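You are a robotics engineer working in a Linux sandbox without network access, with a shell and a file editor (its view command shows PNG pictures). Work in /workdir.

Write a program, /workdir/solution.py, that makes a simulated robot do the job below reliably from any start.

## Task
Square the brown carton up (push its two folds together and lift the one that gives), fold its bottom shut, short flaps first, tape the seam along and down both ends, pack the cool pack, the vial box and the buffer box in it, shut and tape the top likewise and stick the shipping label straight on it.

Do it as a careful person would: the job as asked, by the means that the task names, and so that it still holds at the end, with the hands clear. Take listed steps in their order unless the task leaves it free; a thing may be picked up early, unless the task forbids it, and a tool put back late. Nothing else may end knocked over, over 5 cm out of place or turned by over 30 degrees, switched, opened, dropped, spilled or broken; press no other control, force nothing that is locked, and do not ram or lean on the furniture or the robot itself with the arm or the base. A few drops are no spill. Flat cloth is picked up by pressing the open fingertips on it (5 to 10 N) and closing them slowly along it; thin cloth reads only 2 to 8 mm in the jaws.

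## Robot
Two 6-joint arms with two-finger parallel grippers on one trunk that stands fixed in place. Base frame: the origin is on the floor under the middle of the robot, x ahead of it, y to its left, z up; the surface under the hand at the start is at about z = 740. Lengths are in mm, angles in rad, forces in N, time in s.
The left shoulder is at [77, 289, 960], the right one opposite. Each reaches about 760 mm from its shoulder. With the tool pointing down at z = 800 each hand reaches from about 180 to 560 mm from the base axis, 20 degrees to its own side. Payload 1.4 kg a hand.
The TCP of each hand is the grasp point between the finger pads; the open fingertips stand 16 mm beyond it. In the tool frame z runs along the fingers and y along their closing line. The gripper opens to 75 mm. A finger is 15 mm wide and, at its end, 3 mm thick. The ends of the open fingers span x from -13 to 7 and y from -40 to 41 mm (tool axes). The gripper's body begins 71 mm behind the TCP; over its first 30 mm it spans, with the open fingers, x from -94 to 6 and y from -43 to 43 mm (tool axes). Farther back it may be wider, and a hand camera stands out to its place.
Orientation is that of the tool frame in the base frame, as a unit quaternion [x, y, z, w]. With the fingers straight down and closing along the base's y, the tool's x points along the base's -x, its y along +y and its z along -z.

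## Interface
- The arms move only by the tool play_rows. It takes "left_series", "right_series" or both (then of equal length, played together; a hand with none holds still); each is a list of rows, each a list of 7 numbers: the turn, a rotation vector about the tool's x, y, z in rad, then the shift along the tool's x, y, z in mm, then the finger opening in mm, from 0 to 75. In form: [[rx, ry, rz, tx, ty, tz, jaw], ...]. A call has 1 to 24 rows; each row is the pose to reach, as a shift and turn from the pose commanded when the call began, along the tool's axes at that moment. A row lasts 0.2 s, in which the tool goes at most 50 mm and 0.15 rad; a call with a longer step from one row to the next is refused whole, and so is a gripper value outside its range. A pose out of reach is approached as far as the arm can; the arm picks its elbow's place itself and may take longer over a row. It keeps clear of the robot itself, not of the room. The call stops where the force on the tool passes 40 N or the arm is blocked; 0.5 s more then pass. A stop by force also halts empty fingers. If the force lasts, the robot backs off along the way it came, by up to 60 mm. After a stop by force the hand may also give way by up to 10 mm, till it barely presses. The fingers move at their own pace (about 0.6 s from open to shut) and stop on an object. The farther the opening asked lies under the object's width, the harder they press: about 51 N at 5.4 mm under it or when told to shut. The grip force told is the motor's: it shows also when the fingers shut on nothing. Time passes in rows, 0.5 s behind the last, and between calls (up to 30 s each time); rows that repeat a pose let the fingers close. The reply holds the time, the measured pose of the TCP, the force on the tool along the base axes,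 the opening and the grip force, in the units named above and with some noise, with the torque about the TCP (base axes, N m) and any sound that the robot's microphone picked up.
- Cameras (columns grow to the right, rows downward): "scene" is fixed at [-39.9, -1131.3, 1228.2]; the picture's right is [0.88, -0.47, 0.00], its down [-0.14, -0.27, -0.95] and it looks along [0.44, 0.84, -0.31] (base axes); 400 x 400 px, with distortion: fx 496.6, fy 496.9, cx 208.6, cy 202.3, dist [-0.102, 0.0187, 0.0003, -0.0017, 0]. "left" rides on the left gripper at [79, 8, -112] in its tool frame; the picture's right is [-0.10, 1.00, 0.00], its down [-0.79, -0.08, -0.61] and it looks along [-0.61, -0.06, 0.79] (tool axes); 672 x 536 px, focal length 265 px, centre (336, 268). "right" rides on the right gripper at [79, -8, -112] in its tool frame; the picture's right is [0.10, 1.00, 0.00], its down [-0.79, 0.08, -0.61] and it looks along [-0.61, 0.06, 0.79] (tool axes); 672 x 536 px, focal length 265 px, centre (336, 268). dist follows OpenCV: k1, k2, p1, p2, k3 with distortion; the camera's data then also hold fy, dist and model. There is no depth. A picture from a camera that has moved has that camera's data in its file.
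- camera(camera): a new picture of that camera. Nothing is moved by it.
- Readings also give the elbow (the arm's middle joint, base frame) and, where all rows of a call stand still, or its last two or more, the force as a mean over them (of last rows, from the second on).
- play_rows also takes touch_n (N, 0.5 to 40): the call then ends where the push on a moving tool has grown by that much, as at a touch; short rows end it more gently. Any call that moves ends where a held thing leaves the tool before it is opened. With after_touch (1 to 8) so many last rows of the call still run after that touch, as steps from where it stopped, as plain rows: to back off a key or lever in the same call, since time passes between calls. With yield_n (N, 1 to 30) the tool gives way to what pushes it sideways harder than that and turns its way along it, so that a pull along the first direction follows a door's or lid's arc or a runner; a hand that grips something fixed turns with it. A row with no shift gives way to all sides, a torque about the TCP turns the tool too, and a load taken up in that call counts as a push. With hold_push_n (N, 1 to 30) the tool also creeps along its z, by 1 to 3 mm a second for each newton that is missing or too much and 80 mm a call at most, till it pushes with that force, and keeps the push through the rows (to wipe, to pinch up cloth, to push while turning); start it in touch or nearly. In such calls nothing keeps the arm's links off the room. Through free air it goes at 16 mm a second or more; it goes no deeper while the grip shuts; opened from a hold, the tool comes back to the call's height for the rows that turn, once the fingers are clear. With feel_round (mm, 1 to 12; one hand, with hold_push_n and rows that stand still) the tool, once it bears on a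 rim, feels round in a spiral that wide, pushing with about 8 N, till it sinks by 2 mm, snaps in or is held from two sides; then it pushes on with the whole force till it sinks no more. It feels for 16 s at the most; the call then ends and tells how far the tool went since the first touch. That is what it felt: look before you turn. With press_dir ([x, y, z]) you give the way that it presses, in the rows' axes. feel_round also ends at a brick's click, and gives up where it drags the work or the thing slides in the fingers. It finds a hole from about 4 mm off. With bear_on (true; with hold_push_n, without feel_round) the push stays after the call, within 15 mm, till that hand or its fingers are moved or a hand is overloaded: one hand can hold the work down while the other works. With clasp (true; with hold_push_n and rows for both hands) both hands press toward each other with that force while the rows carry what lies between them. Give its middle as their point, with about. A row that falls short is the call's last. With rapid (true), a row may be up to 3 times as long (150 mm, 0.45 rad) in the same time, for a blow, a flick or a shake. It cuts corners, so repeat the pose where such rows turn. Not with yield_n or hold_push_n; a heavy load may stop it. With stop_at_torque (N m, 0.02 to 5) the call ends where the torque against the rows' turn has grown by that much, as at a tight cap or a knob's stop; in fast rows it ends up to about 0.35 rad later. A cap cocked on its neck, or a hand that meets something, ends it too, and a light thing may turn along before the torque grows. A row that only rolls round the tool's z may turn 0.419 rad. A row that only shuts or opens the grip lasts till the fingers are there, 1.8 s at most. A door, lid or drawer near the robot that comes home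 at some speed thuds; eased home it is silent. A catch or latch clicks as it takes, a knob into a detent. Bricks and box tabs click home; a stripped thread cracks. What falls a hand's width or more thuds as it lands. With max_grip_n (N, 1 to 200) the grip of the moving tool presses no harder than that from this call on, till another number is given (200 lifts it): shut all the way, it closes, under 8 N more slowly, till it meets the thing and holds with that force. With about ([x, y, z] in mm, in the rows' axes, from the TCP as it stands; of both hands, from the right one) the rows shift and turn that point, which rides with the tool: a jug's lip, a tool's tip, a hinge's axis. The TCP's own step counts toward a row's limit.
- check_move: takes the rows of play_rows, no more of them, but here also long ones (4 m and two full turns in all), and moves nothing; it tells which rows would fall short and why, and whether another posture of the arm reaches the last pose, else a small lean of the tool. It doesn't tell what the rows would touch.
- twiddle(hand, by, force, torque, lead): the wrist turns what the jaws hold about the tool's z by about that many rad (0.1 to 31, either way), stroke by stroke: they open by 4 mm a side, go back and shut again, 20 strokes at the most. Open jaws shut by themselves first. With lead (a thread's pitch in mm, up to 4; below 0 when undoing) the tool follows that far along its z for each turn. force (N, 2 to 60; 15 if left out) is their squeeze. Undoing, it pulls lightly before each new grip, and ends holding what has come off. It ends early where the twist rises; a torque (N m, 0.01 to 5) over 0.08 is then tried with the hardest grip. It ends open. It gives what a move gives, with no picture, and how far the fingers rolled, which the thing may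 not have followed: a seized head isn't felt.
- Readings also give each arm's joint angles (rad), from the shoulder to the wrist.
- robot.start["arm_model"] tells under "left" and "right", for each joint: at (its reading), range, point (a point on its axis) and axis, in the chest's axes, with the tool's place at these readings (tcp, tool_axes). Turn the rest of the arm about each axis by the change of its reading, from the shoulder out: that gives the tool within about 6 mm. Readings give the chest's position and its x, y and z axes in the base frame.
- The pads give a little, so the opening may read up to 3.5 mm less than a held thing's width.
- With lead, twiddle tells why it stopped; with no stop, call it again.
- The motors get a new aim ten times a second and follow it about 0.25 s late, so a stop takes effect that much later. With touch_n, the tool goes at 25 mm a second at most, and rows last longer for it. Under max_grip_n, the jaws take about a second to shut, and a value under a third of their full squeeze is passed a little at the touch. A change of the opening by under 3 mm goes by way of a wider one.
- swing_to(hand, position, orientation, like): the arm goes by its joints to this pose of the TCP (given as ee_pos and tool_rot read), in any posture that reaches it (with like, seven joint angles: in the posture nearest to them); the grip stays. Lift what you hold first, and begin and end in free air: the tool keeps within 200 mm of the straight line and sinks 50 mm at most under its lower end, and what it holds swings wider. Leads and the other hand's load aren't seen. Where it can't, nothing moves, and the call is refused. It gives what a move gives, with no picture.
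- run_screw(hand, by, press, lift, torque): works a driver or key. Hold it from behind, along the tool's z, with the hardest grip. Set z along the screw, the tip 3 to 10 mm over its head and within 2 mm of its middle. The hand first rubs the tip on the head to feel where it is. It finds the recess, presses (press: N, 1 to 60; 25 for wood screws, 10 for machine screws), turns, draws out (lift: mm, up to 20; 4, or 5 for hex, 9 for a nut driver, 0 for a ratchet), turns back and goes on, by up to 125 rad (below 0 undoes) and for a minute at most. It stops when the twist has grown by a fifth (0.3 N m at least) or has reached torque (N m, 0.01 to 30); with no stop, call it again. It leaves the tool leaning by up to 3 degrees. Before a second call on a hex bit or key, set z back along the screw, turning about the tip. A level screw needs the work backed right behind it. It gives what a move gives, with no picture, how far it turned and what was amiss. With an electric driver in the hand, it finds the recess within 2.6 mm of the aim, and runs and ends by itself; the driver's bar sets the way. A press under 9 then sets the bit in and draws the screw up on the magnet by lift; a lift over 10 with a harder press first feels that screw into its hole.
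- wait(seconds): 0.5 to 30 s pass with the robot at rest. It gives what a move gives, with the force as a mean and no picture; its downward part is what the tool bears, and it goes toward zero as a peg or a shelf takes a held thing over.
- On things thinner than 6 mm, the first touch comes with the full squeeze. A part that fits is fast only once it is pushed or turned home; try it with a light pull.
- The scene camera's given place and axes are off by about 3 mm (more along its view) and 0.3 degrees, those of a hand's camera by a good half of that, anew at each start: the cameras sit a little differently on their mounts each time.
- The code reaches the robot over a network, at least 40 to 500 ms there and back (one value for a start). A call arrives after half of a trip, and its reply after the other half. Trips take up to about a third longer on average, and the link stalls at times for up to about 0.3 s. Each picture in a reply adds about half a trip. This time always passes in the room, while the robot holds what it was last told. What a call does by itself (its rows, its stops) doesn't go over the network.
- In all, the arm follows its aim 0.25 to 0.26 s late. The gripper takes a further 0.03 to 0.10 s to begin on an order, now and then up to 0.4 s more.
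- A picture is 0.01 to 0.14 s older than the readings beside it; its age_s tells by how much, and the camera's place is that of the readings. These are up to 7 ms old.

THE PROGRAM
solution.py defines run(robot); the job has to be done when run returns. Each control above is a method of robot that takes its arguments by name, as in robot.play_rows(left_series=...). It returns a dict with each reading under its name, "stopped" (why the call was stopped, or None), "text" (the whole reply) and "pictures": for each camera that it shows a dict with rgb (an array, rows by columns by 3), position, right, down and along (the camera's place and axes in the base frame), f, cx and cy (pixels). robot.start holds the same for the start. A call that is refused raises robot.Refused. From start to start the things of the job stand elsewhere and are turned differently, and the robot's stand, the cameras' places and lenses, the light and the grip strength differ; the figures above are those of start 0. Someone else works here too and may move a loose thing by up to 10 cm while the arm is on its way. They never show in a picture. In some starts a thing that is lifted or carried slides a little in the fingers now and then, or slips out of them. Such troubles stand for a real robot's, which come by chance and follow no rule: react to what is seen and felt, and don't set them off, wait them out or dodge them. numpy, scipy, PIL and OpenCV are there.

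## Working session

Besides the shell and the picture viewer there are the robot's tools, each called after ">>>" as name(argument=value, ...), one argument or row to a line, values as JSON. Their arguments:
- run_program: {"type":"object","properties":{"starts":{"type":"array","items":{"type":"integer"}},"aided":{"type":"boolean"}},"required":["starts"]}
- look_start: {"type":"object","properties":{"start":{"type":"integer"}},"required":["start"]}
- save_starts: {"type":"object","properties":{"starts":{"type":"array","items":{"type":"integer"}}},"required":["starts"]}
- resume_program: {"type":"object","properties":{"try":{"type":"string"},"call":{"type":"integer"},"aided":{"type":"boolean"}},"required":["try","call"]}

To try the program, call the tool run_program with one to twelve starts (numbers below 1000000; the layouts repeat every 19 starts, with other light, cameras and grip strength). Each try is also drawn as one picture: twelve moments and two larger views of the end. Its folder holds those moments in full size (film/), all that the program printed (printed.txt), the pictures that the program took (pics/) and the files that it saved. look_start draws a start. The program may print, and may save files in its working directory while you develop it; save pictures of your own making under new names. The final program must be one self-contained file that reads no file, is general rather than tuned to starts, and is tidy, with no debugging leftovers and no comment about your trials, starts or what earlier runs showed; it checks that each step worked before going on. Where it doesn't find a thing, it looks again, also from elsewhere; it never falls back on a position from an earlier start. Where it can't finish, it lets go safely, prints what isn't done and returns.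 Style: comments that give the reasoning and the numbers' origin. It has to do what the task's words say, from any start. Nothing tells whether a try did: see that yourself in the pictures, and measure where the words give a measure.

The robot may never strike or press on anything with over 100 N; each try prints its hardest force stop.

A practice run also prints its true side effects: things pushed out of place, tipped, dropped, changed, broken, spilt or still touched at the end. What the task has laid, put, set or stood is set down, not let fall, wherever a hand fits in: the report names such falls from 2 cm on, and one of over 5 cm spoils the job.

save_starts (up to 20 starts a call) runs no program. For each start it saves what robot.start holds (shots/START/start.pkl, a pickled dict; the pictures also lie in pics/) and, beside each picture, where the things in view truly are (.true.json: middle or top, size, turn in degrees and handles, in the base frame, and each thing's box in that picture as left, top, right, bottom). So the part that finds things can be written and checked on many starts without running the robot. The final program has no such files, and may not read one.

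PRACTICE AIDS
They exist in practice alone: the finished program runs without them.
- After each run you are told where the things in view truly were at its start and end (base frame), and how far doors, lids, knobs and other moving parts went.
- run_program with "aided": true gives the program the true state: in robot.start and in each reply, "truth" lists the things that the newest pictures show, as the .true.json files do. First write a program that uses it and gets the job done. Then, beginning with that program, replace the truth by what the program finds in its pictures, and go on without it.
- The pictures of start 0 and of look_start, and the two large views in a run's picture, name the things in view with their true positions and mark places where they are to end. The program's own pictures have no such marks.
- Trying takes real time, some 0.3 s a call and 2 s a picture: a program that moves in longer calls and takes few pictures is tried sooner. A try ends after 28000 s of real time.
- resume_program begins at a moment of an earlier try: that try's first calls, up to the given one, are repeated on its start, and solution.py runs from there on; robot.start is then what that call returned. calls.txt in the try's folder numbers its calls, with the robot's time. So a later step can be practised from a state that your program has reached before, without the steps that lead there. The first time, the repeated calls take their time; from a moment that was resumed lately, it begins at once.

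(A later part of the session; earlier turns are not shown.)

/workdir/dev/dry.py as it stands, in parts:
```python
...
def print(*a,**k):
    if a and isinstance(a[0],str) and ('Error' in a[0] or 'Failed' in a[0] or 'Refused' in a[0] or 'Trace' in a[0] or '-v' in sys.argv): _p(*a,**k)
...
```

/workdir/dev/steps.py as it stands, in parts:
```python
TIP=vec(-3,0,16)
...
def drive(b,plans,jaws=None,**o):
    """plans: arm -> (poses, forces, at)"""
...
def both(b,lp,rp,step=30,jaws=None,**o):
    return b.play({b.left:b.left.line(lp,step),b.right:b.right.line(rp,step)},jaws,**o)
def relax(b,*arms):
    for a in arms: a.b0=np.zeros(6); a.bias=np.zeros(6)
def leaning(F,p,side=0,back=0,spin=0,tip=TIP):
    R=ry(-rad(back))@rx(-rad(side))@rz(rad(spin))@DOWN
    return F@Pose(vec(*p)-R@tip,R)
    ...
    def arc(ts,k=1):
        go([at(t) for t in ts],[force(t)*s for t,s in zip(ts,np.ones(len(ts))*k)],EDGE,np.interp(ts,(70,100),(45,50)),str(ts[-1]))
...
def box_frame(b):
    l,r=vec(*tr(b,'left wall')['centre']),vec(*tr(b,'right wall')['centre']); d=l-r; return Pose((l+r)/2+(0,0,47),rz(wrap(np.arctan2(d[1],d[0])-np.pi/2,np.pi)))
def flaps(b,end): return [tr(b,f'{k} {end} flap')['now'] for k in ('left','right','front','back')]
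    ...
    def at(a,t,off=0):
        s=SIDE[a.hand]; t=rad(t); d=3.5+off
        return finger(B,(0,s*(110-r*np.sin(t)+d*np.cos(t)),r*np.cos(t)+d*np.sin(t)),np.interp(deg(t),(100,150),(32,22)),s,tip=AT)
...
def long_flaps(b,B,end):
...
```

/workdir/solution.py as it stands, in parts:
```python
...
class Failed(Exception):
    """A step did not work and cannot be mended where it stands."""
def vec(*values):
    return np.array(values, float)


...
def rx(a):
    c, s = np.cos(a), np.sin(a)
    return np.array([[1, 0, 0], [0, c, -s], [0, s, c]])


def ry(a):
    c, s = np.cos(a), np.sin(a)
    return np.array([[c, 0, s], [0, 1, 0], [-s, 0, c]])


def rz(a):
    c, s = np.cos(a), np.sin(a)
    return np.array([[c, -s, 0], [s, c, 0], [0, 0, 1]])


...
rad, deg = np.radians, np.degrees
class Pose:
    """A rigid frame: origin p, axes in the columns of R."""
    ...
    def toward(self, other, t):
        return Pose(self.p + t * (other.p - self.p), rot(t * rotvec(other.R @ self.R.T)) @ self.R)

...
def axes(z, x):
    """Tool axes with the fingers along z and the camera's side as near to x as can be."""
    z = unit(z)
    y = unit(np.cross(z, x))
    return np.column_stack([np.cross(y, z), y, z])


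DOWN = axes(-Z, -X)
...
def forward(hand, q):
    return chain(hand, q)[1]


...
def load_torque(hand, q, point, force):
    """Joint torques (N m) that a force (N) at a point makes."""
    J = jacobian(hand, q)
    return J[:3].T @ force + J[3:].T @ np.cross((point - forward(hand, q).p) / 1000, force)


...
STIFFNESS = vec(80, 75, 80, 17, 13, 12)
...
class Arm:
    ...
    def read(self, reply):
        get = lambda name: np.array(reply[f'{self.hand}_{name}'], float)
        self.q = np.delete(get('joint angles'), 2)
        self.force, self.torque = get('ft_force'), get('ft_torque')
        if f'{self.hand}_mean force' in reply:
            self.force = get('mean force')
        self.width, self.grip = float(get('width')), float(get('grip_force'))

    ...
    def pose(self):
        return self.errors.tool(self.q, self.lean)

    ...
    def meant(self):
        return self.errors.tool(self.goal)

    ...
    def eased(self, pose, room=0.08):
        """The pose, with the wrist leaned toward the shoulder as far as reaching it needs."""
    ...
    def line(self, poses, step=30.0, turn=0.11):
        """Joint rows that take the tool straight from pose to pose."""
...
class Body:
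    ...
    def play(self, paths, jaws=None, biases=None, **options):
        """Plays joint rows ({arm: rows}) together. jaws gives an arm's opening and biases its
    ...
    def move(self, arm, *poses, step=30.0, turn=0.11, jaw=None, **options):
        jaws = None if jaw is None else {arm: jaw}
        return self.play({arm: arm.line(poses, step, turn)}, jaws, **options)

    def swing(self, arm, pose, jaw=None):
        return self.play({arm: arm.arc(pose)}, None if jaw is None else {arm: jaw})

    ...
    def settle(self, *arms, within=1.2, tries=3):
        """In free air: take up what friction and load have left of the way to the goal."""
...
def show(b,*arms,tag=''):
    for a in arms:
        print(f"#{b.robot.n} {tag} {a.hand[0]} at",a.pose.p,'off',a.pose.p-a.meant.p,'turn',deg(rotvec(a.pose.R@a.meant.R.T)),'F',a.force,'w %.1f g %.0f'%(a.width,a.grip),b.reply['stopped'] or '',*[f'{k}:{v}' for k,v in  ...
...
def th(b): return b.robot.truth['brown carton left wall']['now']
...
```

```bash
cd /workdir; cat dev/devlib.py; cat dev/steps.py; cat dev/e15.py; cat dev/mk.sh
```

```text
import pickle, os, time
np.set_printoptions(precision=1,suppress=True,linewidth=170)
class Spy:
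    """logs calls"""
    def __init__(s,robot): s.r=robot; s.start=robot.start; s.Refused=robot.Refused; s.log=[]; s.n=0; s.truth={}; s.note(robot.start,'start',{})
    def note(s,r,name,k):
        for t in r.get('truth') or []: s.truth[t['name']]=t
        d=dict(r); d['pictures']={c:{a:b for a,b in p.items() if a!='rgb'} for c,p in r.get('pictures',{}).items()}; d['call']=(name,k); s.log.append(d)
    def __getattr__(s,name):
        def f(**k):
            r=getattr(s.r,name)(**k); s.n+=1; s.note(r,name,k); return r
        return f
SHOTS=[]
def snap(b,cam,tag=''):
    r=b.robot.camera(camera=cam); p=r['pictures'][cam]
    v=dict(cam=cam,rgb=p['rgb'],f=p['f'],tag=tag,truth=r.get('truth'),raw={a:x for a,x in p.items() if a!='rgb'},tools={h:(a.pose.p,a.pose.R,a.width) for h,a in b.arms.items()})
    P=Pose(p['position'],np.array([p['right'],p['down'],p['along']]).T)
    if cam!='scene':
        a=b.arms[cam]; u,_,w=np.linalg.svd(P.R); P.R=u@w
        q=inverse(cam,P@MOUNT[cam].inv()); v['q']=q; v['lean']=a.lean.copy(); P=a.errors.tool(q,a.lean)@a.errors.mount()
    v['c'],v['R']=P.p,P.R; SHOTS.append(v); return v
def carton_truth(b):
    T=b.robot.truth; o=[]
    for k in ('left wall','back wall','right wall'):
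        if 'brown carton '+k in T: o.append('%s %.1f'%(k[0],T['brown carton '+k]['now']))
    for e in ('bottom','top'):
        o.append(e+' '+' '.join('%s%d'%(k[0],T[f'brown carton {k} {e} flap']['now']) for k in ('left','right','front','back') if f'brown carton {k} {e} flap' in T))
    for k in ('brown carton','brown carton inside'):
        if k in T: t=T[k]; o.append('%s %s y%d t%s'%(k[6:],t.get('centre',t.get('top')),t['yaw'],t.get('tilt')))
    return ' | '.join(o)
def show(b,*arms,tag=''):
    for a in arms:
        print(f"#{b.robot.n} {tag} {a.hand[0]} at",a.pose.p,'off',a.pose.p-a.meant.p,'turn',deg(rotvec(a.pose.R@a.meant.R.T)),'F',a.force,'w %.1f g %.0f'%(a.width,a.grip),b.reply['stopped'] or '',*[f'{k}:{v}' for k,v in b.reply.items() if 'sound' in k or 'hear' in k])
def begin(robot,cal='3',anchor=True):
    b=Body(Spy(robot))
    x=pickle.load(open(f'/workdir/tmp/cal_{cal}.pkl','rb'))
    for h in SIDE: b.arms[h].errors.x=x[h].copy()
    if anchor:
        for a in b.arms.values(): b.anchor(a)
    return b
def finish(b):
    pickle.dump(b.robot.log,open('log.pkl','wb')); pickle.dump(SHOTS,open('shots.pkl','wb'))
def ortho(v,x0,x1,y0,y1,z,s=2,F=None):
    """picture: up = +x, left = +y (of frame F)"""
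    xs=np.arange(x1,x0,-1/s);ys=np.arange(y1,y0,-1/s);A,B=np.meshgrid(xs,ys,indexing='ij')
    W=np.dstack([A,B,np.full_like(A,z)]); W=W if F is None else F@W
    P=(W-v['c'])@v['R'];uv=P[...,:2]/np.maximum(P[...,2:],1)*v['f']+[335.5,267.5]
    return cv2.remap(v['rgb'],uv.astype(np.float32),None,cv2.INTER_CUBIC)
def th(b): return b.robot.truth['brown carton left wall']['now']
def tilted(F,p,tilt,side,tip=(-3,0,16),spin=0):
    """tool leaning to `side` (+1 left) by tilt deg, its tip at p in frame F"""
    R=rx(-side*rad(tilt))@rz(rad(spin))@DOWN
    return F@Pose(vec(*p)-R@tip,R)
def shift_item(b,name,dst,yaw2):
    L=b.left
    P=lambda p,y,z:Pose((p[0],p[1],z),rz(rad(y))@DOWN)
    for k in range(3):
        t=b.robot.truth[name]; src=t['centre']; yaw=wrap(t['yaw'],180)
        b.swing(L,P(src,yaw,860),jaw=75); snap(b,'left')
        if np.allclose(src,b.robot.truth[name]['centre'],atol=2): break
    b.move(L,P(src,yaw,800)); b.settle(L); b.move(L,P(src,yaw,764),step=12); b.fingers(L,0,rows=5,max_grip_n=25); show(b,L)
    b.move(L,P(src,yaw,840),P(dst,yaw2,840)); b.move(L,P(dst,yaw2,764),step=15); b.fingers(L,75,max_grip_n=200); b.move(L,P(dst,yaw2,860))
TIP=vec(-3,0,16)
def tr(b,k): return b.robot.truth['brown carton'+(' '+k if k else '')]
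def lying_frame(b):
    t=tr(b,''); return Pose((*t['centre'][:2],TABLE),rz(rad(t['yaw']+90)))
def drive(b,plans,jaws=None,**o):
    """plans: arm -> (poses, forces, at)"""
    rows={a:[] for a in plans}; bias={a:[] for a in plans}
    for a,(poses,forces,at) in plans.items():
        forces=np.broadcast_to(np.array(forces,float),(len(poses),3))
        for p,f in zip(poses,forces):
            q=a.errors.joints(p)
            if joint_room(q)<0: raise Failed(f'{a.hand} unreachable {p.p}')
            rows[a].append(q); bias[a].append(getattr(a,'b0',0)+a.effort(q,f,at))
    return b.play(rows,jaws,bias,**o)
def both(b,lp,rp,step=30,jaws=None,**o):
    return b.play({b.left:b.left.line(lp,step),b.right:b.right.line(rp,step)},jaws,**o)
def relax(b,*arms):
    for a in arms: a.b0=np.zeros(6); a.bias=np.zeros(6)
def leaning(F,p,side=0,back=0,spin=0,tip=TIP):
    R=ry(-rad(back))@rx(-rad(side))@rz(rad(spin))@DOWN
    return F@Pose(vec(*p)-R@tip,R)
def drag(b,G):
    L,R=b.left,b.right; F=lying_frame(b)
    def P(F,a,z):
        p=F@(0,-75+110*SIDE[a.hand],0); return leaning(Pose(),(p[0],p[1],TABLE+z),12*SIDE[a.hand],5)
    b.play({a:a.arc(P(F,a,70)) for a in (L,R)},jaws={L:0,R:0}); both(b,[P(F,L,20)],[P(F,R,20)],15); b.settle(L,R); L.b0,R.b0=L.bias.copy(),R.bias.copy()
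    drive(b,{a:([P(F,a,z) for z in (14,9,8,8,8)],[(0,0,-f) for f in (0,1,3,5,5)],TIP) for a in (L,R)})
    n=int(max(F.gap(G)[0]/10,F.gap(G)[1]/.05))+2; ts=np.r_[np.linspace(0,1,n)[1:],1,1]
    drive(b,{a:([P(F.toward(G,t),a,8) for t in ts],vec(0,0,-5)+2.5*unit(P(G,a,0).p-P(F,a,0).p),TIP) for a in (L,R)})
    drive(b,{a:([P(G,a,z) for z in (8,8,20,45,70)],[(0,0,-f) for f in (5,2,0,0,0)],TIP) for a in (L,R)}); relax(b,L,R); print('dragged',tr(b,'')['centre'],tr(b,'')['yaw'])
def square(b,peak=150):
    L,R=b.left,b.right; F=lying_frame(b)
    rp=lambda p,t=6,back=8:leaning(F,p,t,back)
    b.play({L:L.arc(leaning(F,(3,120,60),45)),R:R.arc(rp((3,-280,60)))},jaws={L:0,R:0})
    both(b,[leaning(F,(3,120,12),45)],[rp((3,-280,12))],15); b.settle(L,R)
    stop=lambda tilt=45,d=(0,0,0):leaning(F,vec(3,116,-1)+d,tilt)
    both(b,[stop()],[rp((3,-272,1))],4)
    L.b0,R.b0=L.bias.copy(),R.bias.copy()
    drive(b,{L:([stop()]*3,[(0,0,0),(0,0,-6),(0,0,-12)],TIP)})
    A=(F.inv()@(L.pose@TIP))[1]-5
    span=lambda:np.linalg.norm(L.pose@TIP-R.pose@TIP)
    def go(poses,forces,at=TIP,ltilt=45,tag=''):
        forces=np.array(forces)
        drive(b,{R:(poses,forces@F.R.T,at),L:([stop(a) for a in np.ones(len(poses))*ltilt],[F.R@(0,-.7*f[1],-12) for f in forces],TIP)})
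        if tag: show(b,R,tag=tag+' th %.1f span %.1f'%(th(b),span()))
    def lifted(ls,fs,tag=''):
        c=[rx(-rad(l))@vec(0,-376,0) for l in ls]
        go([rp(x+(3,A,1)) for x in c],[unit(-x)*f for x,f in zip(c,fs)],tag=tag)
    lifted([0]*4,[0,3,6,9]); lifted(np.linspace(0,8,8),[10]*8); lifted([8]*3,[13,16,16],'16'); last=span()
    for f in np.arange(19,35,3):
        lifted(8+vec(1.5,3,1.5,0,-1.5,0),[f]*6,str(f)); 
        if span()<last-4: break
        last=span()
    A=(F.inv()@(L.pose@TIP))[1]-5
    def fold(t): t=rad(t); return vec(3,A-220-150*np.cos(t),3.5+150*np.sin(t))
    def force(t):
        return vec(0,np.interp(t,(25,35,50,70,90,105,120,150),(13,11,8,6,4,2.5,1.5,0)),-np.interp(t,(10,25,50,70,90,105,120,150),(2,3,4,5,7,9,9,7)))
    ts=np.linspace(25,46,7); go([rp(fold(t)+(0,-6,-4)) for t in ts],[force(t) for t in ts],tag='46')
    ts=np.linspace(43,12,8); go([rp(fold(t)+(0,-6,-4)) for t in ts],[force(t)*k for t,k in zip(ts,np.linspace(.6,0,8))])
    EDGE=vec(-28,0,-2)
    at=lambda t,off=0:finger(F,fold(t)+(-3,-3-off,2),np.interp(t,(30,105,150),(20,-8,-12)),-1,tip=EDGE)
    b.move(R,rp(fold(12)+(0,-25,10))); b.move(R,at(15,22)+(0,0,15),jaw=50); b.move(R,at(15,22),at(15,6),step=8); print('rest',th(b),tr(b,'')['centre'])
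    def arc(ts,k=1):
        go([at(t) for t in ts],[force(t)*s for t,s in zip(ts,np.ones(len(ts))*k)],EDGE,np.interp(ts,(70,100),(45,50)),str(ts[-1]))
    arc([15]*4,[.2,.4,.6,.7])
    for a,c in ((17,46),(48,75),(78,108)): arc(np.arange(a,c+.1,3))
    b.play({L:L.line([stop(50,(0,25,8)),stop(50,(0,110,40)),stop(30,(0,130,130))],20)},biases={L:np.zeros(6)}); relax(b,L); print('free',th(b),tr(b,'')['centre'])
    for ts in (np.linspace(110,130,8),np.linspace(132,peak,8)):
        drive(b,{R:([at(t) for t in ts],[F.R@force(t) for t in ts],EDGE)}); show(b,R,tag='th %.1f %s'%(th(b),tr(b,'')['centre'])); print(F.inv()@(R.pose@EDGE))
    ts=np.linspace(peak,84,18); drive(b,{R:([at(t) for t in ts],[F.R@force(t)*np.interp(t,(95,peak),(0,.7)) for t in ts],EDGE)})
    relax(b,R); b.move(R,R.meant+F.R@(0,-20,20),R.meant+F.R@(0,-60,70)); print('rest',carton_truth(b))
def clasp_pose(hand,C,phi,gap=0,beta=32):
    """C: frame at the middle between the end walls, y along the box"""
    s=SIDE[hand]; back=ry(rad(phi))@vec(0,s*np.cos(rad(beta)),np.sin(rad(beta)))
    R=axes(-back,vec(0,-s,0))
    return C@Pose(vec(0,s*(113.5+gap),0)-R@(-9,0,16),R)
def quarter(b,C,C2,top=165):
    L,R=b.left,b.right; arms=(L,R)
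    P=lambda C,phi,gap=0:[clasp_pose(a.hand,C,phi,gap) for a in arms]
    a0,a1=-56,34
    u=P(C+(0,0,110),a0,45); b.play({L:L.arc(u[0]),R:R.arc(u[1])},jaws={L:75,R:75})
    u,v=P(C,a0,35),P(C,a0,10); both(b,[u[0],v[0]],[u[1],v[1]]); b.settle(L,R); L.b0,R.b0=L.bias.copy(),R.bias.copy()
    def go(seq):
        drive(b,{a:([clasp_pose(a.hand,c,phi,gap) for c,phi,gap,f in seq],[c.R@(0,-SIDE[a.hand]*f,0) for c,phi,gap,f in seq],TIP) for a in arms}); show(b,L,R)
    go([(C,a0,g,f) for g,f in ((6,0),(2,0),(0,2),(0,4),(0,6),(0,7),(0,7))])
    H=Pose((*C.p[:2],TABLE+top),C.R); H2=Pose((*C2.p[:2],TABLE+top),C2.R)
    go([(C.toward(H,t),a0,0,7) for t in np.linspace(.1,1,6)]+[(H.toward(H2,t),a0+90*t,0,7) for t in np.linspace(.05,1,16)]); print(carton_truth(b))
    go([(H2.toward(C2+(0,0,-3),t),a1,0,7) for t in np.linspace(.15,1,8)])
    go([(C2,a1,g,f) for g,f in ((0,4),(0,1),(5,0),(15,0),(35,0))]); relax(b,L,R)
    u=P(C2+(0,0,60),a1-25,60); both(b,[u[0]],[u[1]]); print(carton_truth(b))
def finger(B,p,lean,side,out=None,tip=TIP):
    """hand leaning to its side by lean, the camera outward; tip at p in frame B"""
    R=rx(-side*rad(lean))@axes(-Z,side*Y)
    return B@Pose(vec(*p)-R@tip,R)
def box_frame(b):
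    l,r=vec(*tr(b,'left wall')['centre']),vec(*tr(b,'right wall')['centre']); d=l-r; return Pose((l+r)/2+(0,0,47),rz(wrap(np.arctan2(d[1],d[0])-np.pi/2,np.pi)))
def flaps(b,end): return [tr(b,f'{k} {end} flap')['now'] for k in ('left','right','front','back')]
def short_flaps(b,B,peak,end,t0=0,hold=0,r=52):
    """B: frame in the middle of the open face at the short flaps' hinge height"""
    L,R=b.left,b.right; arms=(L,R); AT=vec(4,0,15)
    def at(a,t,off=0):
        s=SIDE[a.hand]; t=rad(t); d=3.5+off
        return finger(B,(0,s*(110-r*np.sin(t)+d*np.cos(t)),r*np.cos(t)+d*np.sin(t)),np.interp(deg(t),(100,150),(32,22)),s,tip=AT)
    def force(a,t,k):
        f=k*np.interp(t,(t0,t0+45),(.5,3)); t=rad(min(t,110)); return B.R@(0,-SIDE[a.hand]*f*np.cos(t),-f*np.sin(t))
    b.play({a:a.arc(a.eased(at(a,0,25)+(0,0,20))) for a in arms},jaws={L:30,R:30}); both(b,[at(L,t0,15)],[at(R,t0,15)],15); b.settle(L,R); L.b0,R.b0=L.bias.copy(),R.bias.copy()
    def go(ts,k=1):
        drive(b,{a:([at(a,t) for t in ts],[force(a,t,k) for t in ts],AT) for a in arms})
    for a,c in ((t0,min(peak,70)),(min(peak,70),peak)):
        if c>a: go(np.linspace(a,c,int((c-a)/5)+2))
    print('peak',flaps(b,end),end=' ')
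    while hold>0: b.take(b.robot.wait(seconds=min(hold,30))); hold-=30
    go(np.linspace(peak,max(peak-70,0),12),0)
    relax(b,L,R); both(b,[L.eased(at(L,0,25)+(0,0,20))],[R.eased(at(R,0,25)+(0,0,20))]); print('rest',flaps(b,end))
def long_flaps(b,B,end):
    L,R=b.left,b.right; MID=vec(-50,0,-24)
    st=lambda:f'{flaps(b,end)} {th(b)} {box_frame(b).p} {deg(box_frame(b).yaw):.1f}'
    def bar(z,y=0):
        Q=rz(rad(22))@rx(rad(45))@axes(-Z,Y); return B@Pose(vec(2,y+8,z)-Q@MID,Q)
    def flap(s,t,r,d):
        t=rad(t); return vec(s*(75-r*np.sin(t)+d*np.cos(t)),0,3.7+r*np.cos(t)+d*np.sin(t))
    def near(t,off=0):
        k=np.clip((t-58)/10,0,1); back=np.interp(t,(35,70,90),(-24,-6,5))
        a=leaning(B,flap(-1,t,75.8,2)+(-off*.3,85,off),25,back,tip=(-27,0,-1)); c=leaning(B,flap(-1,t,52,3.5+off)+(0,76,0),25,back,tip=(-9,0,16))
        return a.toward(c,k)
    def far(t,off=0):
        k=np.clip((t-45)/10,0,1); back=np.interp(t,(35,90),(55,22))
        a=leaning(B,flap(1,t,75.8,3)+(off*.5,-10,off),-20,back,tip=(6,0,-10)); c=leaning(B,flap(1,t,50,3.5+off)+(0,-5,0),-20,back,tip=(4,0,16))
        return a.toward(c,k)
    def force(s,t): return B.R@(-s*np.interp(t,(0,10,25,50),(2,3,2.5,0)),0,-np.interp(t,(0,45,80,90),(10,10,9,12)))
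    b.play({R:R.arc(R.eased(bar(85,-170))),L:L.arc(L.eased(near(0,25)+(0,90,10)))},jaws={L:0,R:0})
    both(b,[L.eased(near(0,22)+(0,20,0)),near(0,14)],[R.eased(bar(75,-30)),bar(45)],20); b.settle(L,R); L.b0,R.b0=L.bias.copy(),R.bias.copy()
    zs=np.linspace(40,-18,10); drive(b,{R:([bar(z) for z in zs],[(0,0,-f) for f in np.interp(zs,(-18,25),(9,0))],MID)}); show(b,R,tag=st())
    def go(a,at,s,ts):
        drive(b,{a:([at(t) for t in ts],[force(s,t) for t in ts],TIP)}); show(b,a,tag=f'{ts[-1]} '+st())
        if flaps(b,end)[2+(s>0)]<ts[-1]-25: raise Failed('jam')
    def touch(a,at,s): drive(b,{a:([at(0,o) for o in (8,3,0,0,0)],[force(s,0)*k*vec(k,1,1) for k in (0,.1,.4,.7,1)],TIP)}); show(b,a,tag='touch '+st())
    touch(L,near,-1); go(L,near,-1,np.linspace(2,20,6)); go(L,near,-1,np.linspace(23,45,6))
    b.play({R:R.line([bar(25,-5),R.eased(bar(75,-50)),R.eased(bar(85,-170))],15)},biases={R:np.zeros(6)}); relax(b,R); print('bar out',st())
    go(L,near,-1,np.linspace(48,65,6)); go(L,near,-1,np.linspace(68,90,6))
    b.swing(R,R.eased(far(0,25)+(0,-80,25))); b.move(R,R.eased(far(0,25)+(0,0,15)),far(0,14),step=20); b.settle(R); R.b0=R.bias.copy()
    touch(R,far,1); go(R,far,1,np.linspace(2,45,9)); go(R,far,1,np.linspace(50,90,9))
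    def hold(spin,jaw,roll):
        Q=ry(-rad(roll))@rx(-rad(30+8*spin))@rz(-rad(90*spin))@DOWN
        return B@Pose(vec(-27,72,7.2)-Q@vec(-9+13*spin,-jaw/2,16),Q)
    seq=[(x,0,0) for x in np.linspace(0,1,12)]+[(1,0,5)]+[(1,j,5) for j in (15,30,45,58,58,58)]+[(1,58,2),(1,58,0),(1,58,0),(1,58,0)]
    drive(b,{L:([hold(*x) for x in seq],[(0,0,-f) for f in [9]*19+[11,14,16,16]],TIP)},{L:[0]*13+[22,38,52]+[58]*7})
    drive(b,{R:([far(90,o) for o in (0,0,10,30)],[(0,0,-f) for f in (4,0,0,0)],TIP)}); relax(b,R); b.move(R,R.eased(R.meant+(0,-160,40))); show(b,L,tag=st())
def run(robot):
    b=begin(robot,'7');L,R=b.left,b.right
    try:
        snap(b,'scene'); long_flaps(b,box_frame(b),'bottom'); snap(b,'scene'); snap(b,'right'); snap(b,'left')
    except Exception as e: print(repr(e))
    finish(b)
#!/bin/bash
cd /workdir; cat src/[a-y]_*.py dev/devlib.py dev/steps.py $1 > solution.py; python3 -m py_compile solution.py
```

>>> resume_program(
  try="025_start7",
  call=118,
  aided=true,
)

```text
start 7: the program ran to its end; ended at 279 s after 16 calls; force stops 0; side effects: sample carton is still touched; sample carton front bottom is still touched; picture: runs/030_start7/film.png
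truly, at the start (base frame, mm): brown carton middle [415.0, 75.0, 742.0], turned -90.0 degrees; cool pack middle [554.0, 380.0, 752.0], turned 157.0 degrees; brown carton inside top [370.0, 75.0, 818.0], turned -90.0 degrees; vial box middle [370.0, 260.0, 760.0], turned -2.0 degrees; buffer box middle [502.0, 255.0, 758.0], turned -47.0 degrees; shipping label middle [600.0, -225.0, 815.0], turned -90.0 degrees; brown carton back bottom flap middle [326.0, -75.0, 751.0], turned to 0.0 degrees (shut 90.0, open 0.0); brown carton left bottom flap middle [330.0, 110.0, 748.0], turned to 0.0 degrees (shut 90.0, open 0.0); brown carton back wall middle [415.0, -75.0, 751.0], turned to 178.0 degrees (shut 90.0, open 0.0); brown carton front bottom flap middle [326.0, 75.0, 742.0], turned to 0.0 degrees (shut 90.0, open 0.0); brown carton left wall middle [415.0, 110.0, 748.0], turned to 2.0 degrees (shut 90.0, open 0.0); brown carton back top flap middle [504.0, -75.0, 751.0], turned to 0.0 degrees (shut 90.0, open 0.0); brown carton left top flap middle [500.0, 110.0, 748.0], turned to 0.0 degrees (shut 90.0, open 0.0); brown carton front top flap middle [504.0, 75.0, 742.0], turned to 0.0 degrees (shut 90.0, open 0.0); red tape gun middle [439.0, -351.0, 769.0], turned 10.0 degrees; label feeder middle [626.0, -225.0, 777.0], turned -90.0 degrees
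truly, at the end (base frame, mm): brown carton middle [338.0, 1.0, 866.0], turned -95.0 degrees; cool pack middle [554.0, 380.0, 752.0], turned 157.0 degrees; brown carton inside top [414.0, -6.0, 911.0], turned -95.0 degrees; vial box middle [300.0, 448.0, 760.0], turned 0.0 degrees; buffer box middle [429.0, 452.0, 758.0], turned 1.0 degrees; shipping label middle [600.0, -225.0, 815.0], turned -90.0 degrees; brown carton left bottom flap middle [421.0, 66.0, 915.0], turned to 87.1 degrees (shut 90.0, open 0.0); brown carton front bottom flap middle [364.0, -2.0, 945.0], turned to 43.6 degrees (shut 90.0, open 0.0); brown carton right bottom flap middle [408.0, -81.0, 916.0], turned to 85.6 degrees (shut 90.0, open 0.0); brown carton left wall middle [425.0, 104.0, 866.0], turned to 89.2 degrees (shut 90.0, open 0.0); brown carton right wall middle [404.0, -119.0, 866.0], turned to 89.2 degrees (shut 90.0, open 0.0); brown carton back bottom flap middle [490.0, -16.0, 955.0], turned to 1.2 degrees (shut 90.0, open 0.0); brown carton left top flap middle [425.0, 104.0, 781.0], turned to 0.0 degrees (shut 90.0, open 0.0); brown carton front top flap middle [337.0, 1.0, 778.0], turned to -1.4 degrees (shut 90.0, open 0.0); brown carton back wall middle [491.0, -16.0, 866.0], turned to 90.8 degrees (shut 90.0, open 0.0); brown carton right top flap middle [404.0, -119.0, 782.0], turned to -0.0 degrees (shut 90.0, open 0.0)
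truly, parts that move: brown carton back bottom flap turns from 90 (shut) to 0 (open) degrees: 0 at the start, 0 to 2 on the way, 1.2 at the end; brown carton left bottom flap turns from 90 (shut) to 0 (open) degrees: 0 at the start, 0 to 99.1 on the way, 87.1 at the end; brown carton back wall turns from 90 (shut) to 0 (open) degrees: 178 at the start, 90.3 to 178 on the way, 90.8 at the end; brown carton front bottom flap turns from 90 (shut) to 0 (open) degrees: 0 at the start, 0 to 56.2 on the way, 43.6 at the end; brown carton left wall turns from 90 (shut) to 0 (open) degrees: 2 at the start, 2 to 89.7 on the way, 89.2 at the end; brown carton back top flap turns from 90 (shut) to 0 (open) degrees: 0 at the start, 0 to 7.7 on the way, 2.7 at the end; brown carton left top flap turns from 90 (shut) to 0 (open) degrees: 0 at the start, 0 to 0 on the way, 0 at the end; brown carton front top flap turns from 90 (shut) to 0 (open) degrees: 0 at the start, -2.9 to 0 on the way, -1.4 at the end
#10 [96.7, 105.9, 0.2, 0.6] 87.4 [394.  -2. 913.] 1.0 r at [376.9  56.8 922.3] off [7.4 2.8 9. ] turn [ 0.9 -2.4 -0.6] F [ 0.8  0.3 10.8] w 0.0 g 44 
#11 touch [96.8, 106.1, 0.2, 0.5] 87.4 [394.  -2. 913.] 1.0 l at [285.7  82.2 996. ] off [ 1.2  1.9 -6.7] turn [ 1.3 -0.4 -0.7] F [-4.9  0.4  7.3] w 0.0 g 40 
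#12 20.0 [98.5, 107.0, 13.1, 1.8] 87.4 [397.  -2. 913.] 1.0 l at [306.8  82.8 994.9] off [-3.8  1.9 -3.9] turn [ 1.8  0.8 -0.7] F [-9.6  2.1  4.8] w 0.0 g 40 
#13 45.0 [99.1, 107.2, 31.7, 2.0] 87.4 [398.  -2. 913.] 1.0 l at [330.2  83.3 983.8] off [-7.6  1.8  4.2] turn [ 0.7  1.7 -0.4] F [-0.2 -0.3 11.6] w 0.0 g 40 
bar out [86.0, 85.4, 38.0, 1.2] 89.7 [388.  -3. 914.] -2.6
#15 65.0 [87.9, 87.0, 56.2, 1.2] 89.2 [396.   -3.5 913. ] -3.6 l at [340.   87.7 946.1] off [-10.9   7.1 -10.4] turn [ 2.6  3.4 -0.3] F [ 3.7 -0.5  6.2] w 0.0 g 41 
#16 90.0 [87.1, 85.6, 43.6, 1.2] 89.2 [414.5  -7.5 913. ] -5.4 l at [339.1  88.3 931. ] off [-14.2   8.2  -2.9] turn [ 1.8  3.4 -0.3] F [ 1.5  2.3 15.1] w 0.0 g 41 
Failed('jam')
```

View /workdir/runs/030_start7/film.png

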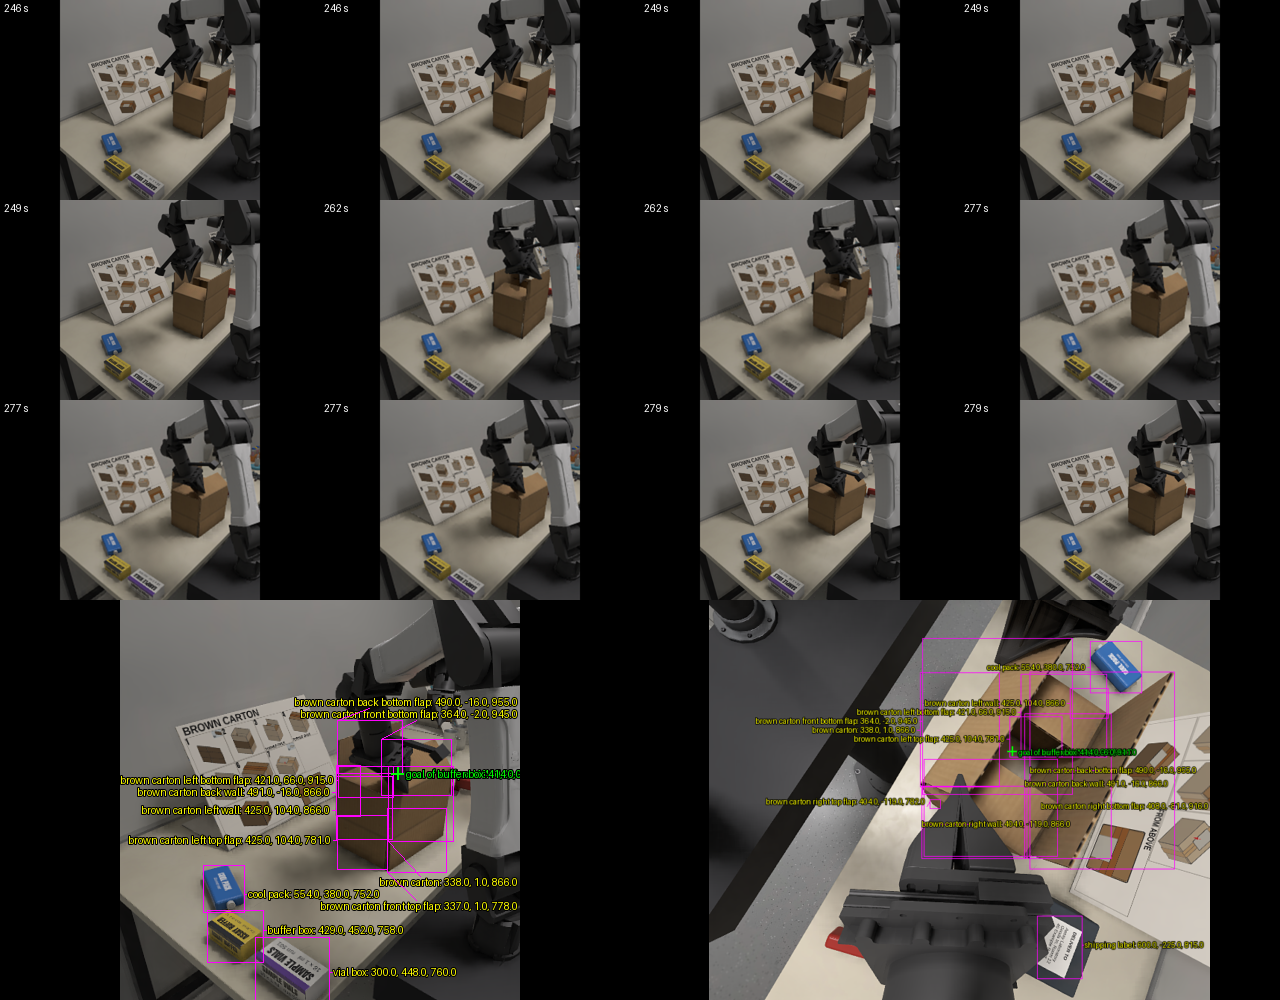

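```bash
cd /workdir; python3 - <<'E'
s=open('dev/steps.py').read()
i=s.index('def long_flaps')
s=s[:i]+'''def long_flaps(b,B,end):
    L,R=b.left,b.right; MID=vec(-50,0,-24)
    st=lambda:f'{flaps(b,end)} {th(b)} {box_frame(b).p} {deg(box_frame(b).yaw):.1f}'
    def bar(z,y=0):
        Q=rz(rad(22))@rx(rad(45))@axes(-Z,Y); return B@Pose(vec(2,y+8,z)-Q@MID,Q)
    def flap(s,t,r,d):
        t=rad(t); return vec(s*(75-r*np.sin(t)+d*np.cos(t)),0,3.7+r*np.cos(t)+d*np.sin(t))
    def near(t,off=0):
        k=np.clip((t-58)/10,0,1); back=np.interp(t,(35,70,90),(-24,-6,5))
        a=leaning(B,flap(-1,t,75.8,2)+(-off*.3,85,off),25,back,tip=(-27,0,-1)); c=leaning(B,flap(-1,t,52,3.5+off)+(0,76,0),25,back,tip=(-9,0,16))
        return a.toward(c,k)
    def far(t,off=0):
        k=np.clip((t-45)/10,0,1); back=np.interp(t,(35,90),(55,22))
        a=leaning(B,flap(1,t,75.8,3)+(off*.5,30,off),-25,back,tip=(6,0,-10)); c=leaning(B,flap(1,t,50,3.5+off)+(0,30,0),-25,back,tip=(4,0,16))
        return a.toward(c,k)
    def force(s,t): return B.R@(-s*np.interp(t,(0,10,25,50,70,90),(2,3,3,4,3,0)),0,-np.interp(t,(0,45,80,90),(9,7,8,11)))
    b.play({R:R.arc(R.eased(bar(85,-170))),L:L.arc(L.eased(near(0,25)+(0,90,10)))},jaws={L:0,R:0})
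    both(b,[L.eased(near(0,22)+(0,20,0)),near(0,14)],[R.eased(bar(75,-30)),bar(45)],20); b.settle(L,R); L.b0,R.b0=L.bias.copy(),R.bias.copy()
    zs=np.linspace(40,-18,10); drive(b,{R:([bar(z) for z in zs],[(0,0,-f) for f in np.interp(zs,(-18,25),(9,0))],MID)}); show(b,R,tag=st())
    def go(ts,*who):
        drive(b,{a:([at(t) for t in ts],[force(s,t) for t in ts],TIP) for a,at,s in who}); show(b,*[w[0] for w in who],tag=f'{ts[-1]} '+st())
        if flaps(b,end)[2+(who[0][2]>0)]<ts[-1]-25: raise Failed('jam')
    def touch(a,at,s): drive(b,{a:([at(0,o) for o in (8,3,0,0,0)],[force(s,0)*k*vec(k,1,1) for k in (0,.1,.4,.7,1)],TIP)}); show(b,a,tag='touch '+st())
    N,F=(L,near,-1),(R,far,1)
    touch(*N); go(np.linspace(2,45,12),N)
    b.play({R:R.line([bar(25,-5),R.eased(bar(75,-50)),R.eased(bar(85,-170))],15)},biases={R:np.zeros(6)}); relax(b,R); print('bar out',st())
    b.swing(R,R.eased(far(0,25)+(0,-110,25))); b.move(R,R.eased(far(0,25)+(0,0,15)),far(0,14),step=20); b.settle(R); R.b0=R.bias.copy()
    touch(*F); go(np.linspace(2,45,9),F); go(np.linspace(48,68,6),F,N); go(np.linspace(70,90,6),F,N)
    def hold(spin,jaw,roll):
        Q=ry(-rad(roll))@rx(-rad(30+8*spin))@rz(-rad(90*spin))@DOWN
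        return B@Pose(vec(-27,72,7.2)-Q@vec(-9+13*spin,-jaw/2,16),Q)
    seq=[(x,0,0) for x in np.linspace(0,1,12)]+[(1,0,5)]+[(1,j,5) for j in (15,30,45,58,58,58)]+[(1,58,2),(1,58,0),(1,58,0),(1,58,0)]
    drive(b,{L:([hold(*x) for x in seq],[(0,0,-f) for f in [9]*19+[11,14,16,16]],TIP)},{L:[0]*13+[22,38,52]+[58]*7}); show(b,L,tag=st())
    drive(b,{R:([far(90,o) for o in (0,0,10,30)],[(0,0,-f) for f in (4,0,0,0)],TIP)}); relax(b,R); b.move(R,R.eased(R.meant+(0,-160,40))); show(b,L,tag=st())
'''
open('dev/steps.py','w').write(s)
E
cat dev/dry.py | head -60; dev/mk.sh dev/e15.py; sed -i "s/raise Failed('jam')/pass/" solution.py; python3 dev/dry.py 030_start7 0 2>&1 | tail -20; dev/mk.sh dev/e15.py
```

```text
"""dry.py RUN [index]: plays solution.py on an ideal robot that starts from that run's logged state"""
import sys,pickle,os
src=open('/workdir/solution.py').read(); exec(src)
log=pickle.load(open(f'/workdir/runs/{sys.argv[1]}/log.pkl','rb')); n=int(sys.argv[2]) if len(sys.argv)>2 else len(log)-1
class Fake:
    class Refused(Exception): pass
    def __init__(s):
        s.d={};T={}
        for d in log[:n+1]:
            s.d.update({k:v for k,v in d.items() if k not in('pictures','call','truth')})
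            for t in d.get('truth') or []: T[t['name']]=t
        s.d['truth']=list(T.values()); s.d['stopped']=None; s.d['pictures']={}; s.start=dict(s.d); s.t=0
        s.P={h:forward(h,np.delete(s.d[h+'_joint angles'],2)) for h in SIDE}
    def put(s,h,P):
        q=inverse(h,P); assert joint_room(q)>-0.01,(h,P.p); s.P[h]=P; s.d[h+'_joint angles']=np.insert(q,2,0).tolist()
    def play_rows(s,**k):
        for h in SIDE:
            rows=k.get(h+'_series')
            if rows is None: continue
            assert 1<=len(rows)<=24; P0=last=s.P[h]
            for r in rows:
                P=P0@Pose(r[3:6],rot(r[:3])); g=last.gap(P); assert g[0]<=50 and g[1]<=.15 and 0<=r[6]<=75,(g,r); s.put(h,P); last=P
            s.d[h+'_width']=rows[-1][6]; m=len(rows)
        s.t+=.2*m+.8; return dict(s.d)
    def swing_to(s,hand,position,orientation,like=None): s.put(hand,Pose(position,Rotation.from_quat(orientation).as_matrix())); return dict(s.d)
    def wait(s,seconds): s.t+=seconds; return dict(s.d)
    def camera(s,camera):
        C=s.P[camera]@MOUNT[camera] if camera!='scene' else Pose()
        return dict(s.d,pictures={camera:dict(rgb=np.zeros((536,672,3),np.uint8),f=265,position=C.p,right=C.R[:,0],down=C.R[:,1],along=C.R[:,2])})
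os.chdir('/workdir/tmp'); show=lambda *a,**k:None; _p=print
def print(*a,**k):
    if a and isinstance(a[0],str) and ('Error' in a[0] or 'Failed' in a[0] or 'Refused' in a[0] or 'Trace' in a[0] or '-v' in sys.argv): _p(*a,**k)
f=Fake(); run(f); _p('dry ok, t=%.0f'%f.t)
dry ok, t=58
```

>>> resume_program(
  try="025_start7",
  call=118,
  aided=true,
)

```text
start 7: the program ran to its end; ended at 309 s after 30 calls; force stops 0; side effects: sample carton front bottom is still touched; picture: runs/031_start7/film.png
truly, at the start (base frame, mm): brown carton middle [415.0, 75.0, 742.0], turned -90.0 degrees; cool pack middle [554.0, 380.0, 752.0], turned 157.0 degrees; brown carton inside top [370.0, 75.0, 818.0], turned -90.0 degrees; vial box middle [370.0, 260.0, 760.0], turned -2.0 degrees; buffer box middle [502.0, 255.0, 758.0], turned -47.0 degrees; shipping label middle [600.0, -225.0, 815.0], turned -90.0 degrees; brown carton back bottom flap middle [326.0, -75.0, 751.0], turned to 0.0 degrees (shut 90.0, open 0.0); brown carton left bottom flap middle [330.0, 110.0, 748.0], turned to 0.0 degrees (shut 90.0, open 0.0); brown carton back wall middle [415.0, -75.0, 751.0], turned to 178.0 degrees (shut 90.0, open 0.0); brown carton front bottom flap middle [326.0, 75.0, 742.0], turned to 0.0 degrees (shut 90.0, open 0.0); brown carton left wall middle [415.0, 110.0, 748.0], turned to 2.0 degrees (shut 90.0, open 0.0); brown carton back top flap middle [504.0, -75.0, 751.0], turned to 0.0 degrees (shut 90.0, open 0.0); brown carton left top flap middle [500.0, 110.0, 748.0], turned to 0.0 degrees (shut 90.0, open 0.0); brown carton front top flap middle [504.0, 75.0, 742.0], turned to 0.0 degrees (shut 90.0, open 0.0); red tape gun middle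 [439.0, -351.0, 769.0], turned 10.0 degrees; label feeder middle [626.0, -225.0, 777.0], turned -90.0 degrees
truly, at the end (base frame, mm): brown carton middle [371.0, 5.0, 866.0], turned -114.0 degrees; cool pack middle [554.0, 380.0, 752.0], turned 157.0 degrees; brown carton inside top [441.0, -27.0, 911.0], turned -114.0 degrees; vial box middle [300.0, 448.0, 760.0], turned 0.0 degrees; buffer box middle [429.0, 452.0, 758.0], turned 1.0 degrees; shipping label middle [600.0, -225.0, 815.0], turned -90.0 degrees; brown carton right bottom flap middle [411.0, -93.0, 916.0], turned to 86.3 degrees (shut 90.0, open 0.0); brown carton front bottom flap middle [389.0, -3.0, 950.0], turned to 30.7 degrees (shut 90.0, open 0.0); brown carton left bottom flap middle [472.0, 41.0, 915.0], turned to 87.9 degrees (shut 90.0, open 0.0); brown carton left wall middle [487.0, 76.0, 866.0], turned to 90.9 degrees (shut 90.0, open 0.0); brown carton back bottom flap middle [485.0, -44.0, 941.0], turned to 51.7 degrees (shut 90.0, open 0.0); brown carton right wall middle [396.0, -128.0, 866.0], turned to 90.9 degrees (shut 90.0, open 0.0); brown carton front top flap middle [370.0, 5.0, 778.0], turned to -1.4 degrees (shut 90.0, open 0.0); brown carton left top flap middle [487.0, 76.0, 782.0], turned to 0.0 degrees (shut 90.0, open 0.0); brown carton back wall middle [512.0, -56.0, 866.0], turned to 89.1 degrees (shut 90.0, open 0.0); brown carton right top flap middle [396.0, -128.0, 782.0], turned to -0.0 degrees (shut 90.0, open 0.0)
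truly, parts that move: brown carton back bottom flap turns from 90 (shut) to 0 (open) degrees: 0 at the start, -1.5 to 90.3 on the way, 51.7 at the end; brown carton left bottom flap turns from 90 (shut) to 0 (open) degrees: 0 at the start, 0 to 101.8 on the way, 87.9 at the end; brown carton back wall turns from 90 (shut) to 0 (open) degrees: 178 at the start, 87.9 to 178 on the way, 89.1 at the end; brown carton front bottom flap turns from 90 (shut) to 0 (open) degrees: 0 at the start, 0 to 54.8 on the way, 30.7 at the end; brown carton left wall turns from 90 (shut) to 0 (open) degrees: 2 at the start, 2 to 92.1 on the way, 90.9 at the end; brown carton back top flap turns from 90 (shut) to 0 (open) degrees: 0 at the start, -0.9 to 14.6 on the way, 1.6 at the end; brown carton left top flap turns from 90 (shut) to 0 (open) degrees: 0 at the start, 0 to 0 on the way, 0 at the end; brown carton front top flap turns from 90 (shut) to 0 (open) degrees: 0 at the start, -9.6 to 3.1 on the way, -1.4 at the end
#10 [99.8, 106.6, 0.2, 0.7] 87.4 [392.  -3. 913.] 1.0 r at [377.5  54.5 920.3] off [8.  0.5 7. ] turn [-0.2 -2.8 -0.4] F [ 2.3 -0.6 10.5] w 0.0 g 44 
#11 touch [100.0, 106.8, 0.2, 0.7] 87.4 [393.  -3. 913.] 1.0 l at [285.6  81.9 997. ] off [ 1.   1.6 -5.7] turn [ 1.  -0.7 -0.6] F [ 0.1 -0.1 10.6] w 0.1 g 41 
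#12 45.0 [101.8, 107.9, 33.0, 2.0] 87.4 [396.  -3. 913.] 1.0 l at [331.6  83.5 983.8] off [-6.2  2.   4.2] turn [ 0.6  1.8 -0. ] F [ 1.3 -2.3  8.1] w 0.1 g 41 
bar out [86.7, 84.6, 37.8, 1.1] 89.1 [390.5  -4.5 913. ] -4.9
#20 touch [87.0, 84.8, 39.8, -1.1] 89.0 [398.5  -5.  913.5] -2.3 r at [480.1  36.7 995.1] off [3.6 2.6 3. ] turn [ 1.5 -1.5 -0.3] F [ 3.7  0.2 10. ] w 0.0 g 44 
#21 45.0 [86.2, 86.5, 40.3, 43.7] 89.8 [394.   -4.  913.5] -3.6 r at [422.6  41.3 977.6] off [0.6 8.5 6.8] turn [ 1.7 -0.6  1.2] F [-4.7 -6.1  6.7] w 0.0 g 44 
#22 68.0 [87.7, 87.9, 54.8, 61.3] 89.7 [389.5  -4.  913. ] -3.3 r at [421.8  26.4 953.3] off [9.  4.7 0.6] turn [ 0.5 -2.2 -0.8] F [-1.8 -2.   4.8] w 0.0 g 44 
#22 68.0 [87.7, 87.9, 54.8, 61.3] 89.7 [389.5  -4.  913. ] -3.3 l at [342.   85.7 952.1] off [-9.2  5.7 -2.8] turn [1.2 2.8 0.2] F [ 3.7 -0.9  7.5] w 0.1 g 41 
#23 90.0 [90.0, 90.0, 48.8, 90.3] 89.7 [399.5  -4.5 913. ] -3.3 r at [418.3  25.1 930.8] off [ 7.1  3.5 -4.2] turn [ 0.5 -1.3 -0.3] F [-3.3 -3.1  8. ] w 0.0 g 44 
#23 90.0 [90.0, 90.0, 48.8, 90.3] 89.7 [399.5  -4.5 913. ] -3.3 l at [323.7  89.1 931.6] off [-29.7   9.1  -2.2] turn [ 1.8  7.4 -0.6] F [-1.1  1.2 13.5] w 0.1 g 40 
#25 [90.0, 90.0, 29.6, 90.3] 92.1 [427.  -13.5 912. ] -9.3 l at [331.8  88.9 917.6] off [-56.8  12.1 -17.7] turn [ 4.2 14.  -1.1] F [-7.5  0.5 14.5] w 56.7 g 0 
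#27 [87.9, 86.3, 30.6, 51.8] 91.0 [441.5 -26.  913. ] -24.0 l at [361.2  97.  894.3] off [-27.4  20.3 -41. ] turn [ 7.5  8.2 -0.3] F [-0.8 -0.5  3.4] w 57.8 g 0
```

```bash
cd /workdir; python3 - <<'E'
s=open('dev/steps.py').read()
s=s.replace('''def both(b,''','''def track(b,plans,chunk=2,gain=.6,most=8,free=None,jaws=None,**o):
    """like drive, but between short calls adds the force that the lag shows to be missing (not along `free`)"""
    n=len(next(iter(plans.values()))[0])
    for i in range(0,n,chunk):
        part={a:(p[i:i+chunk],np.broadcast_to(np.array(f,float),(n,3))[i:i+chunk]+getattr(a,'fx',0),at) for a,(p,f,at) in plans.items()}
        why=drive(b,part,jaws and {a:np.broadcast_to(j,n)[i:i+chunk] for a,j in jaws.items()},**o)
        if why: return why
        for a,(p,f,at) in part.items():
            T=np.array([load_torque(a.hand,a.q,forward(a.hand,a.q)@at,e) for e in np.eye(3)]); C=1000*(T/STIFFNESS)@T.T
            e=a.meant@at-a.pose@at
            if free is None: d=np.linalg.solve(C,e)
            else: U=np.linalg.svd([free])[2][1:]; d=U.T@np.linalg.solve(U@C@U.T,U@e)
            fx=getattr(a,'fx',0)+gain*d; a.fx=fx*min(1,most/np.linalg.norm(fx))
def both(b,''')
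s=s.replace("a.b0=np.zeros(6); a.bias=np.zeros(6)","a.b0=np.zeros(6); a.bias=np.zeros(6); a.fx=np.zeros(3)")
s=s.replace("""        drive(b,{a:([at(t) for t in ts],[force(s,t) for t in ts],TIP) for a,at,s in who}); show(b,*[w[0] for w in who],tag=f'{ts[-1]} '+st())""",
"""        track(b,{a:([at(t) for t in ts],[force(s,t) for t in ts],TIP) for a,at,s in who},free=Z); show(b,*[w[0] for w in who],tag=f'{ts[-1]} '+st()+str([w[0].fx for w in who]))""")
s=s.replace("k=np.clip((t-58)/10,0,1); back=np.interp(t,(35,70,90),(-24,-6,5))","k=np.clip((t-62)/10,0,1); back=np.interp(t,(35,70,90),(-24,-20,0))")
s=s.replace("flap(-1,t,52,3.5+off)+(0,76,0)","flap(-1,t,55,3.5+off)+(0,76,0)")
s=s.replace("go(np.linspace(48,68,6),F,N); go(np.linspace(70,90,6),F,N)","go(np.linspace(48,68,8),F,N); go(np.linspace(70,90,8),F,N)")
s=s.replace("""    drive(b,{L:([hold(*x) for x in seq],[(0,0,-f) for f in [9]*19+[11,14,16,16]],TIP)},{L:[0]*13+[22,38,52]+[58]*7})""","""    L.fx*=0; track(b,{L:([hold(*x) for x in seq],[(0,0,-f) for f in [11]*19+[12,14,16,16]],TIP)},chunk=3,most=4,free=Z,jaws={L:[0]*13+[22,38,52]+[58]*7})""")
open('dev/steps.py','w').write(s)
E
dev/mk.sh dev/e15.py; sed -i "s/raise Failed('jam')/pass/" solution.py; python3 dev/dry.py 030_start7 0 2>&1 | tail -20; dev/mk.sh dev/e15.py
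```

```text
dry ok, t=76
```

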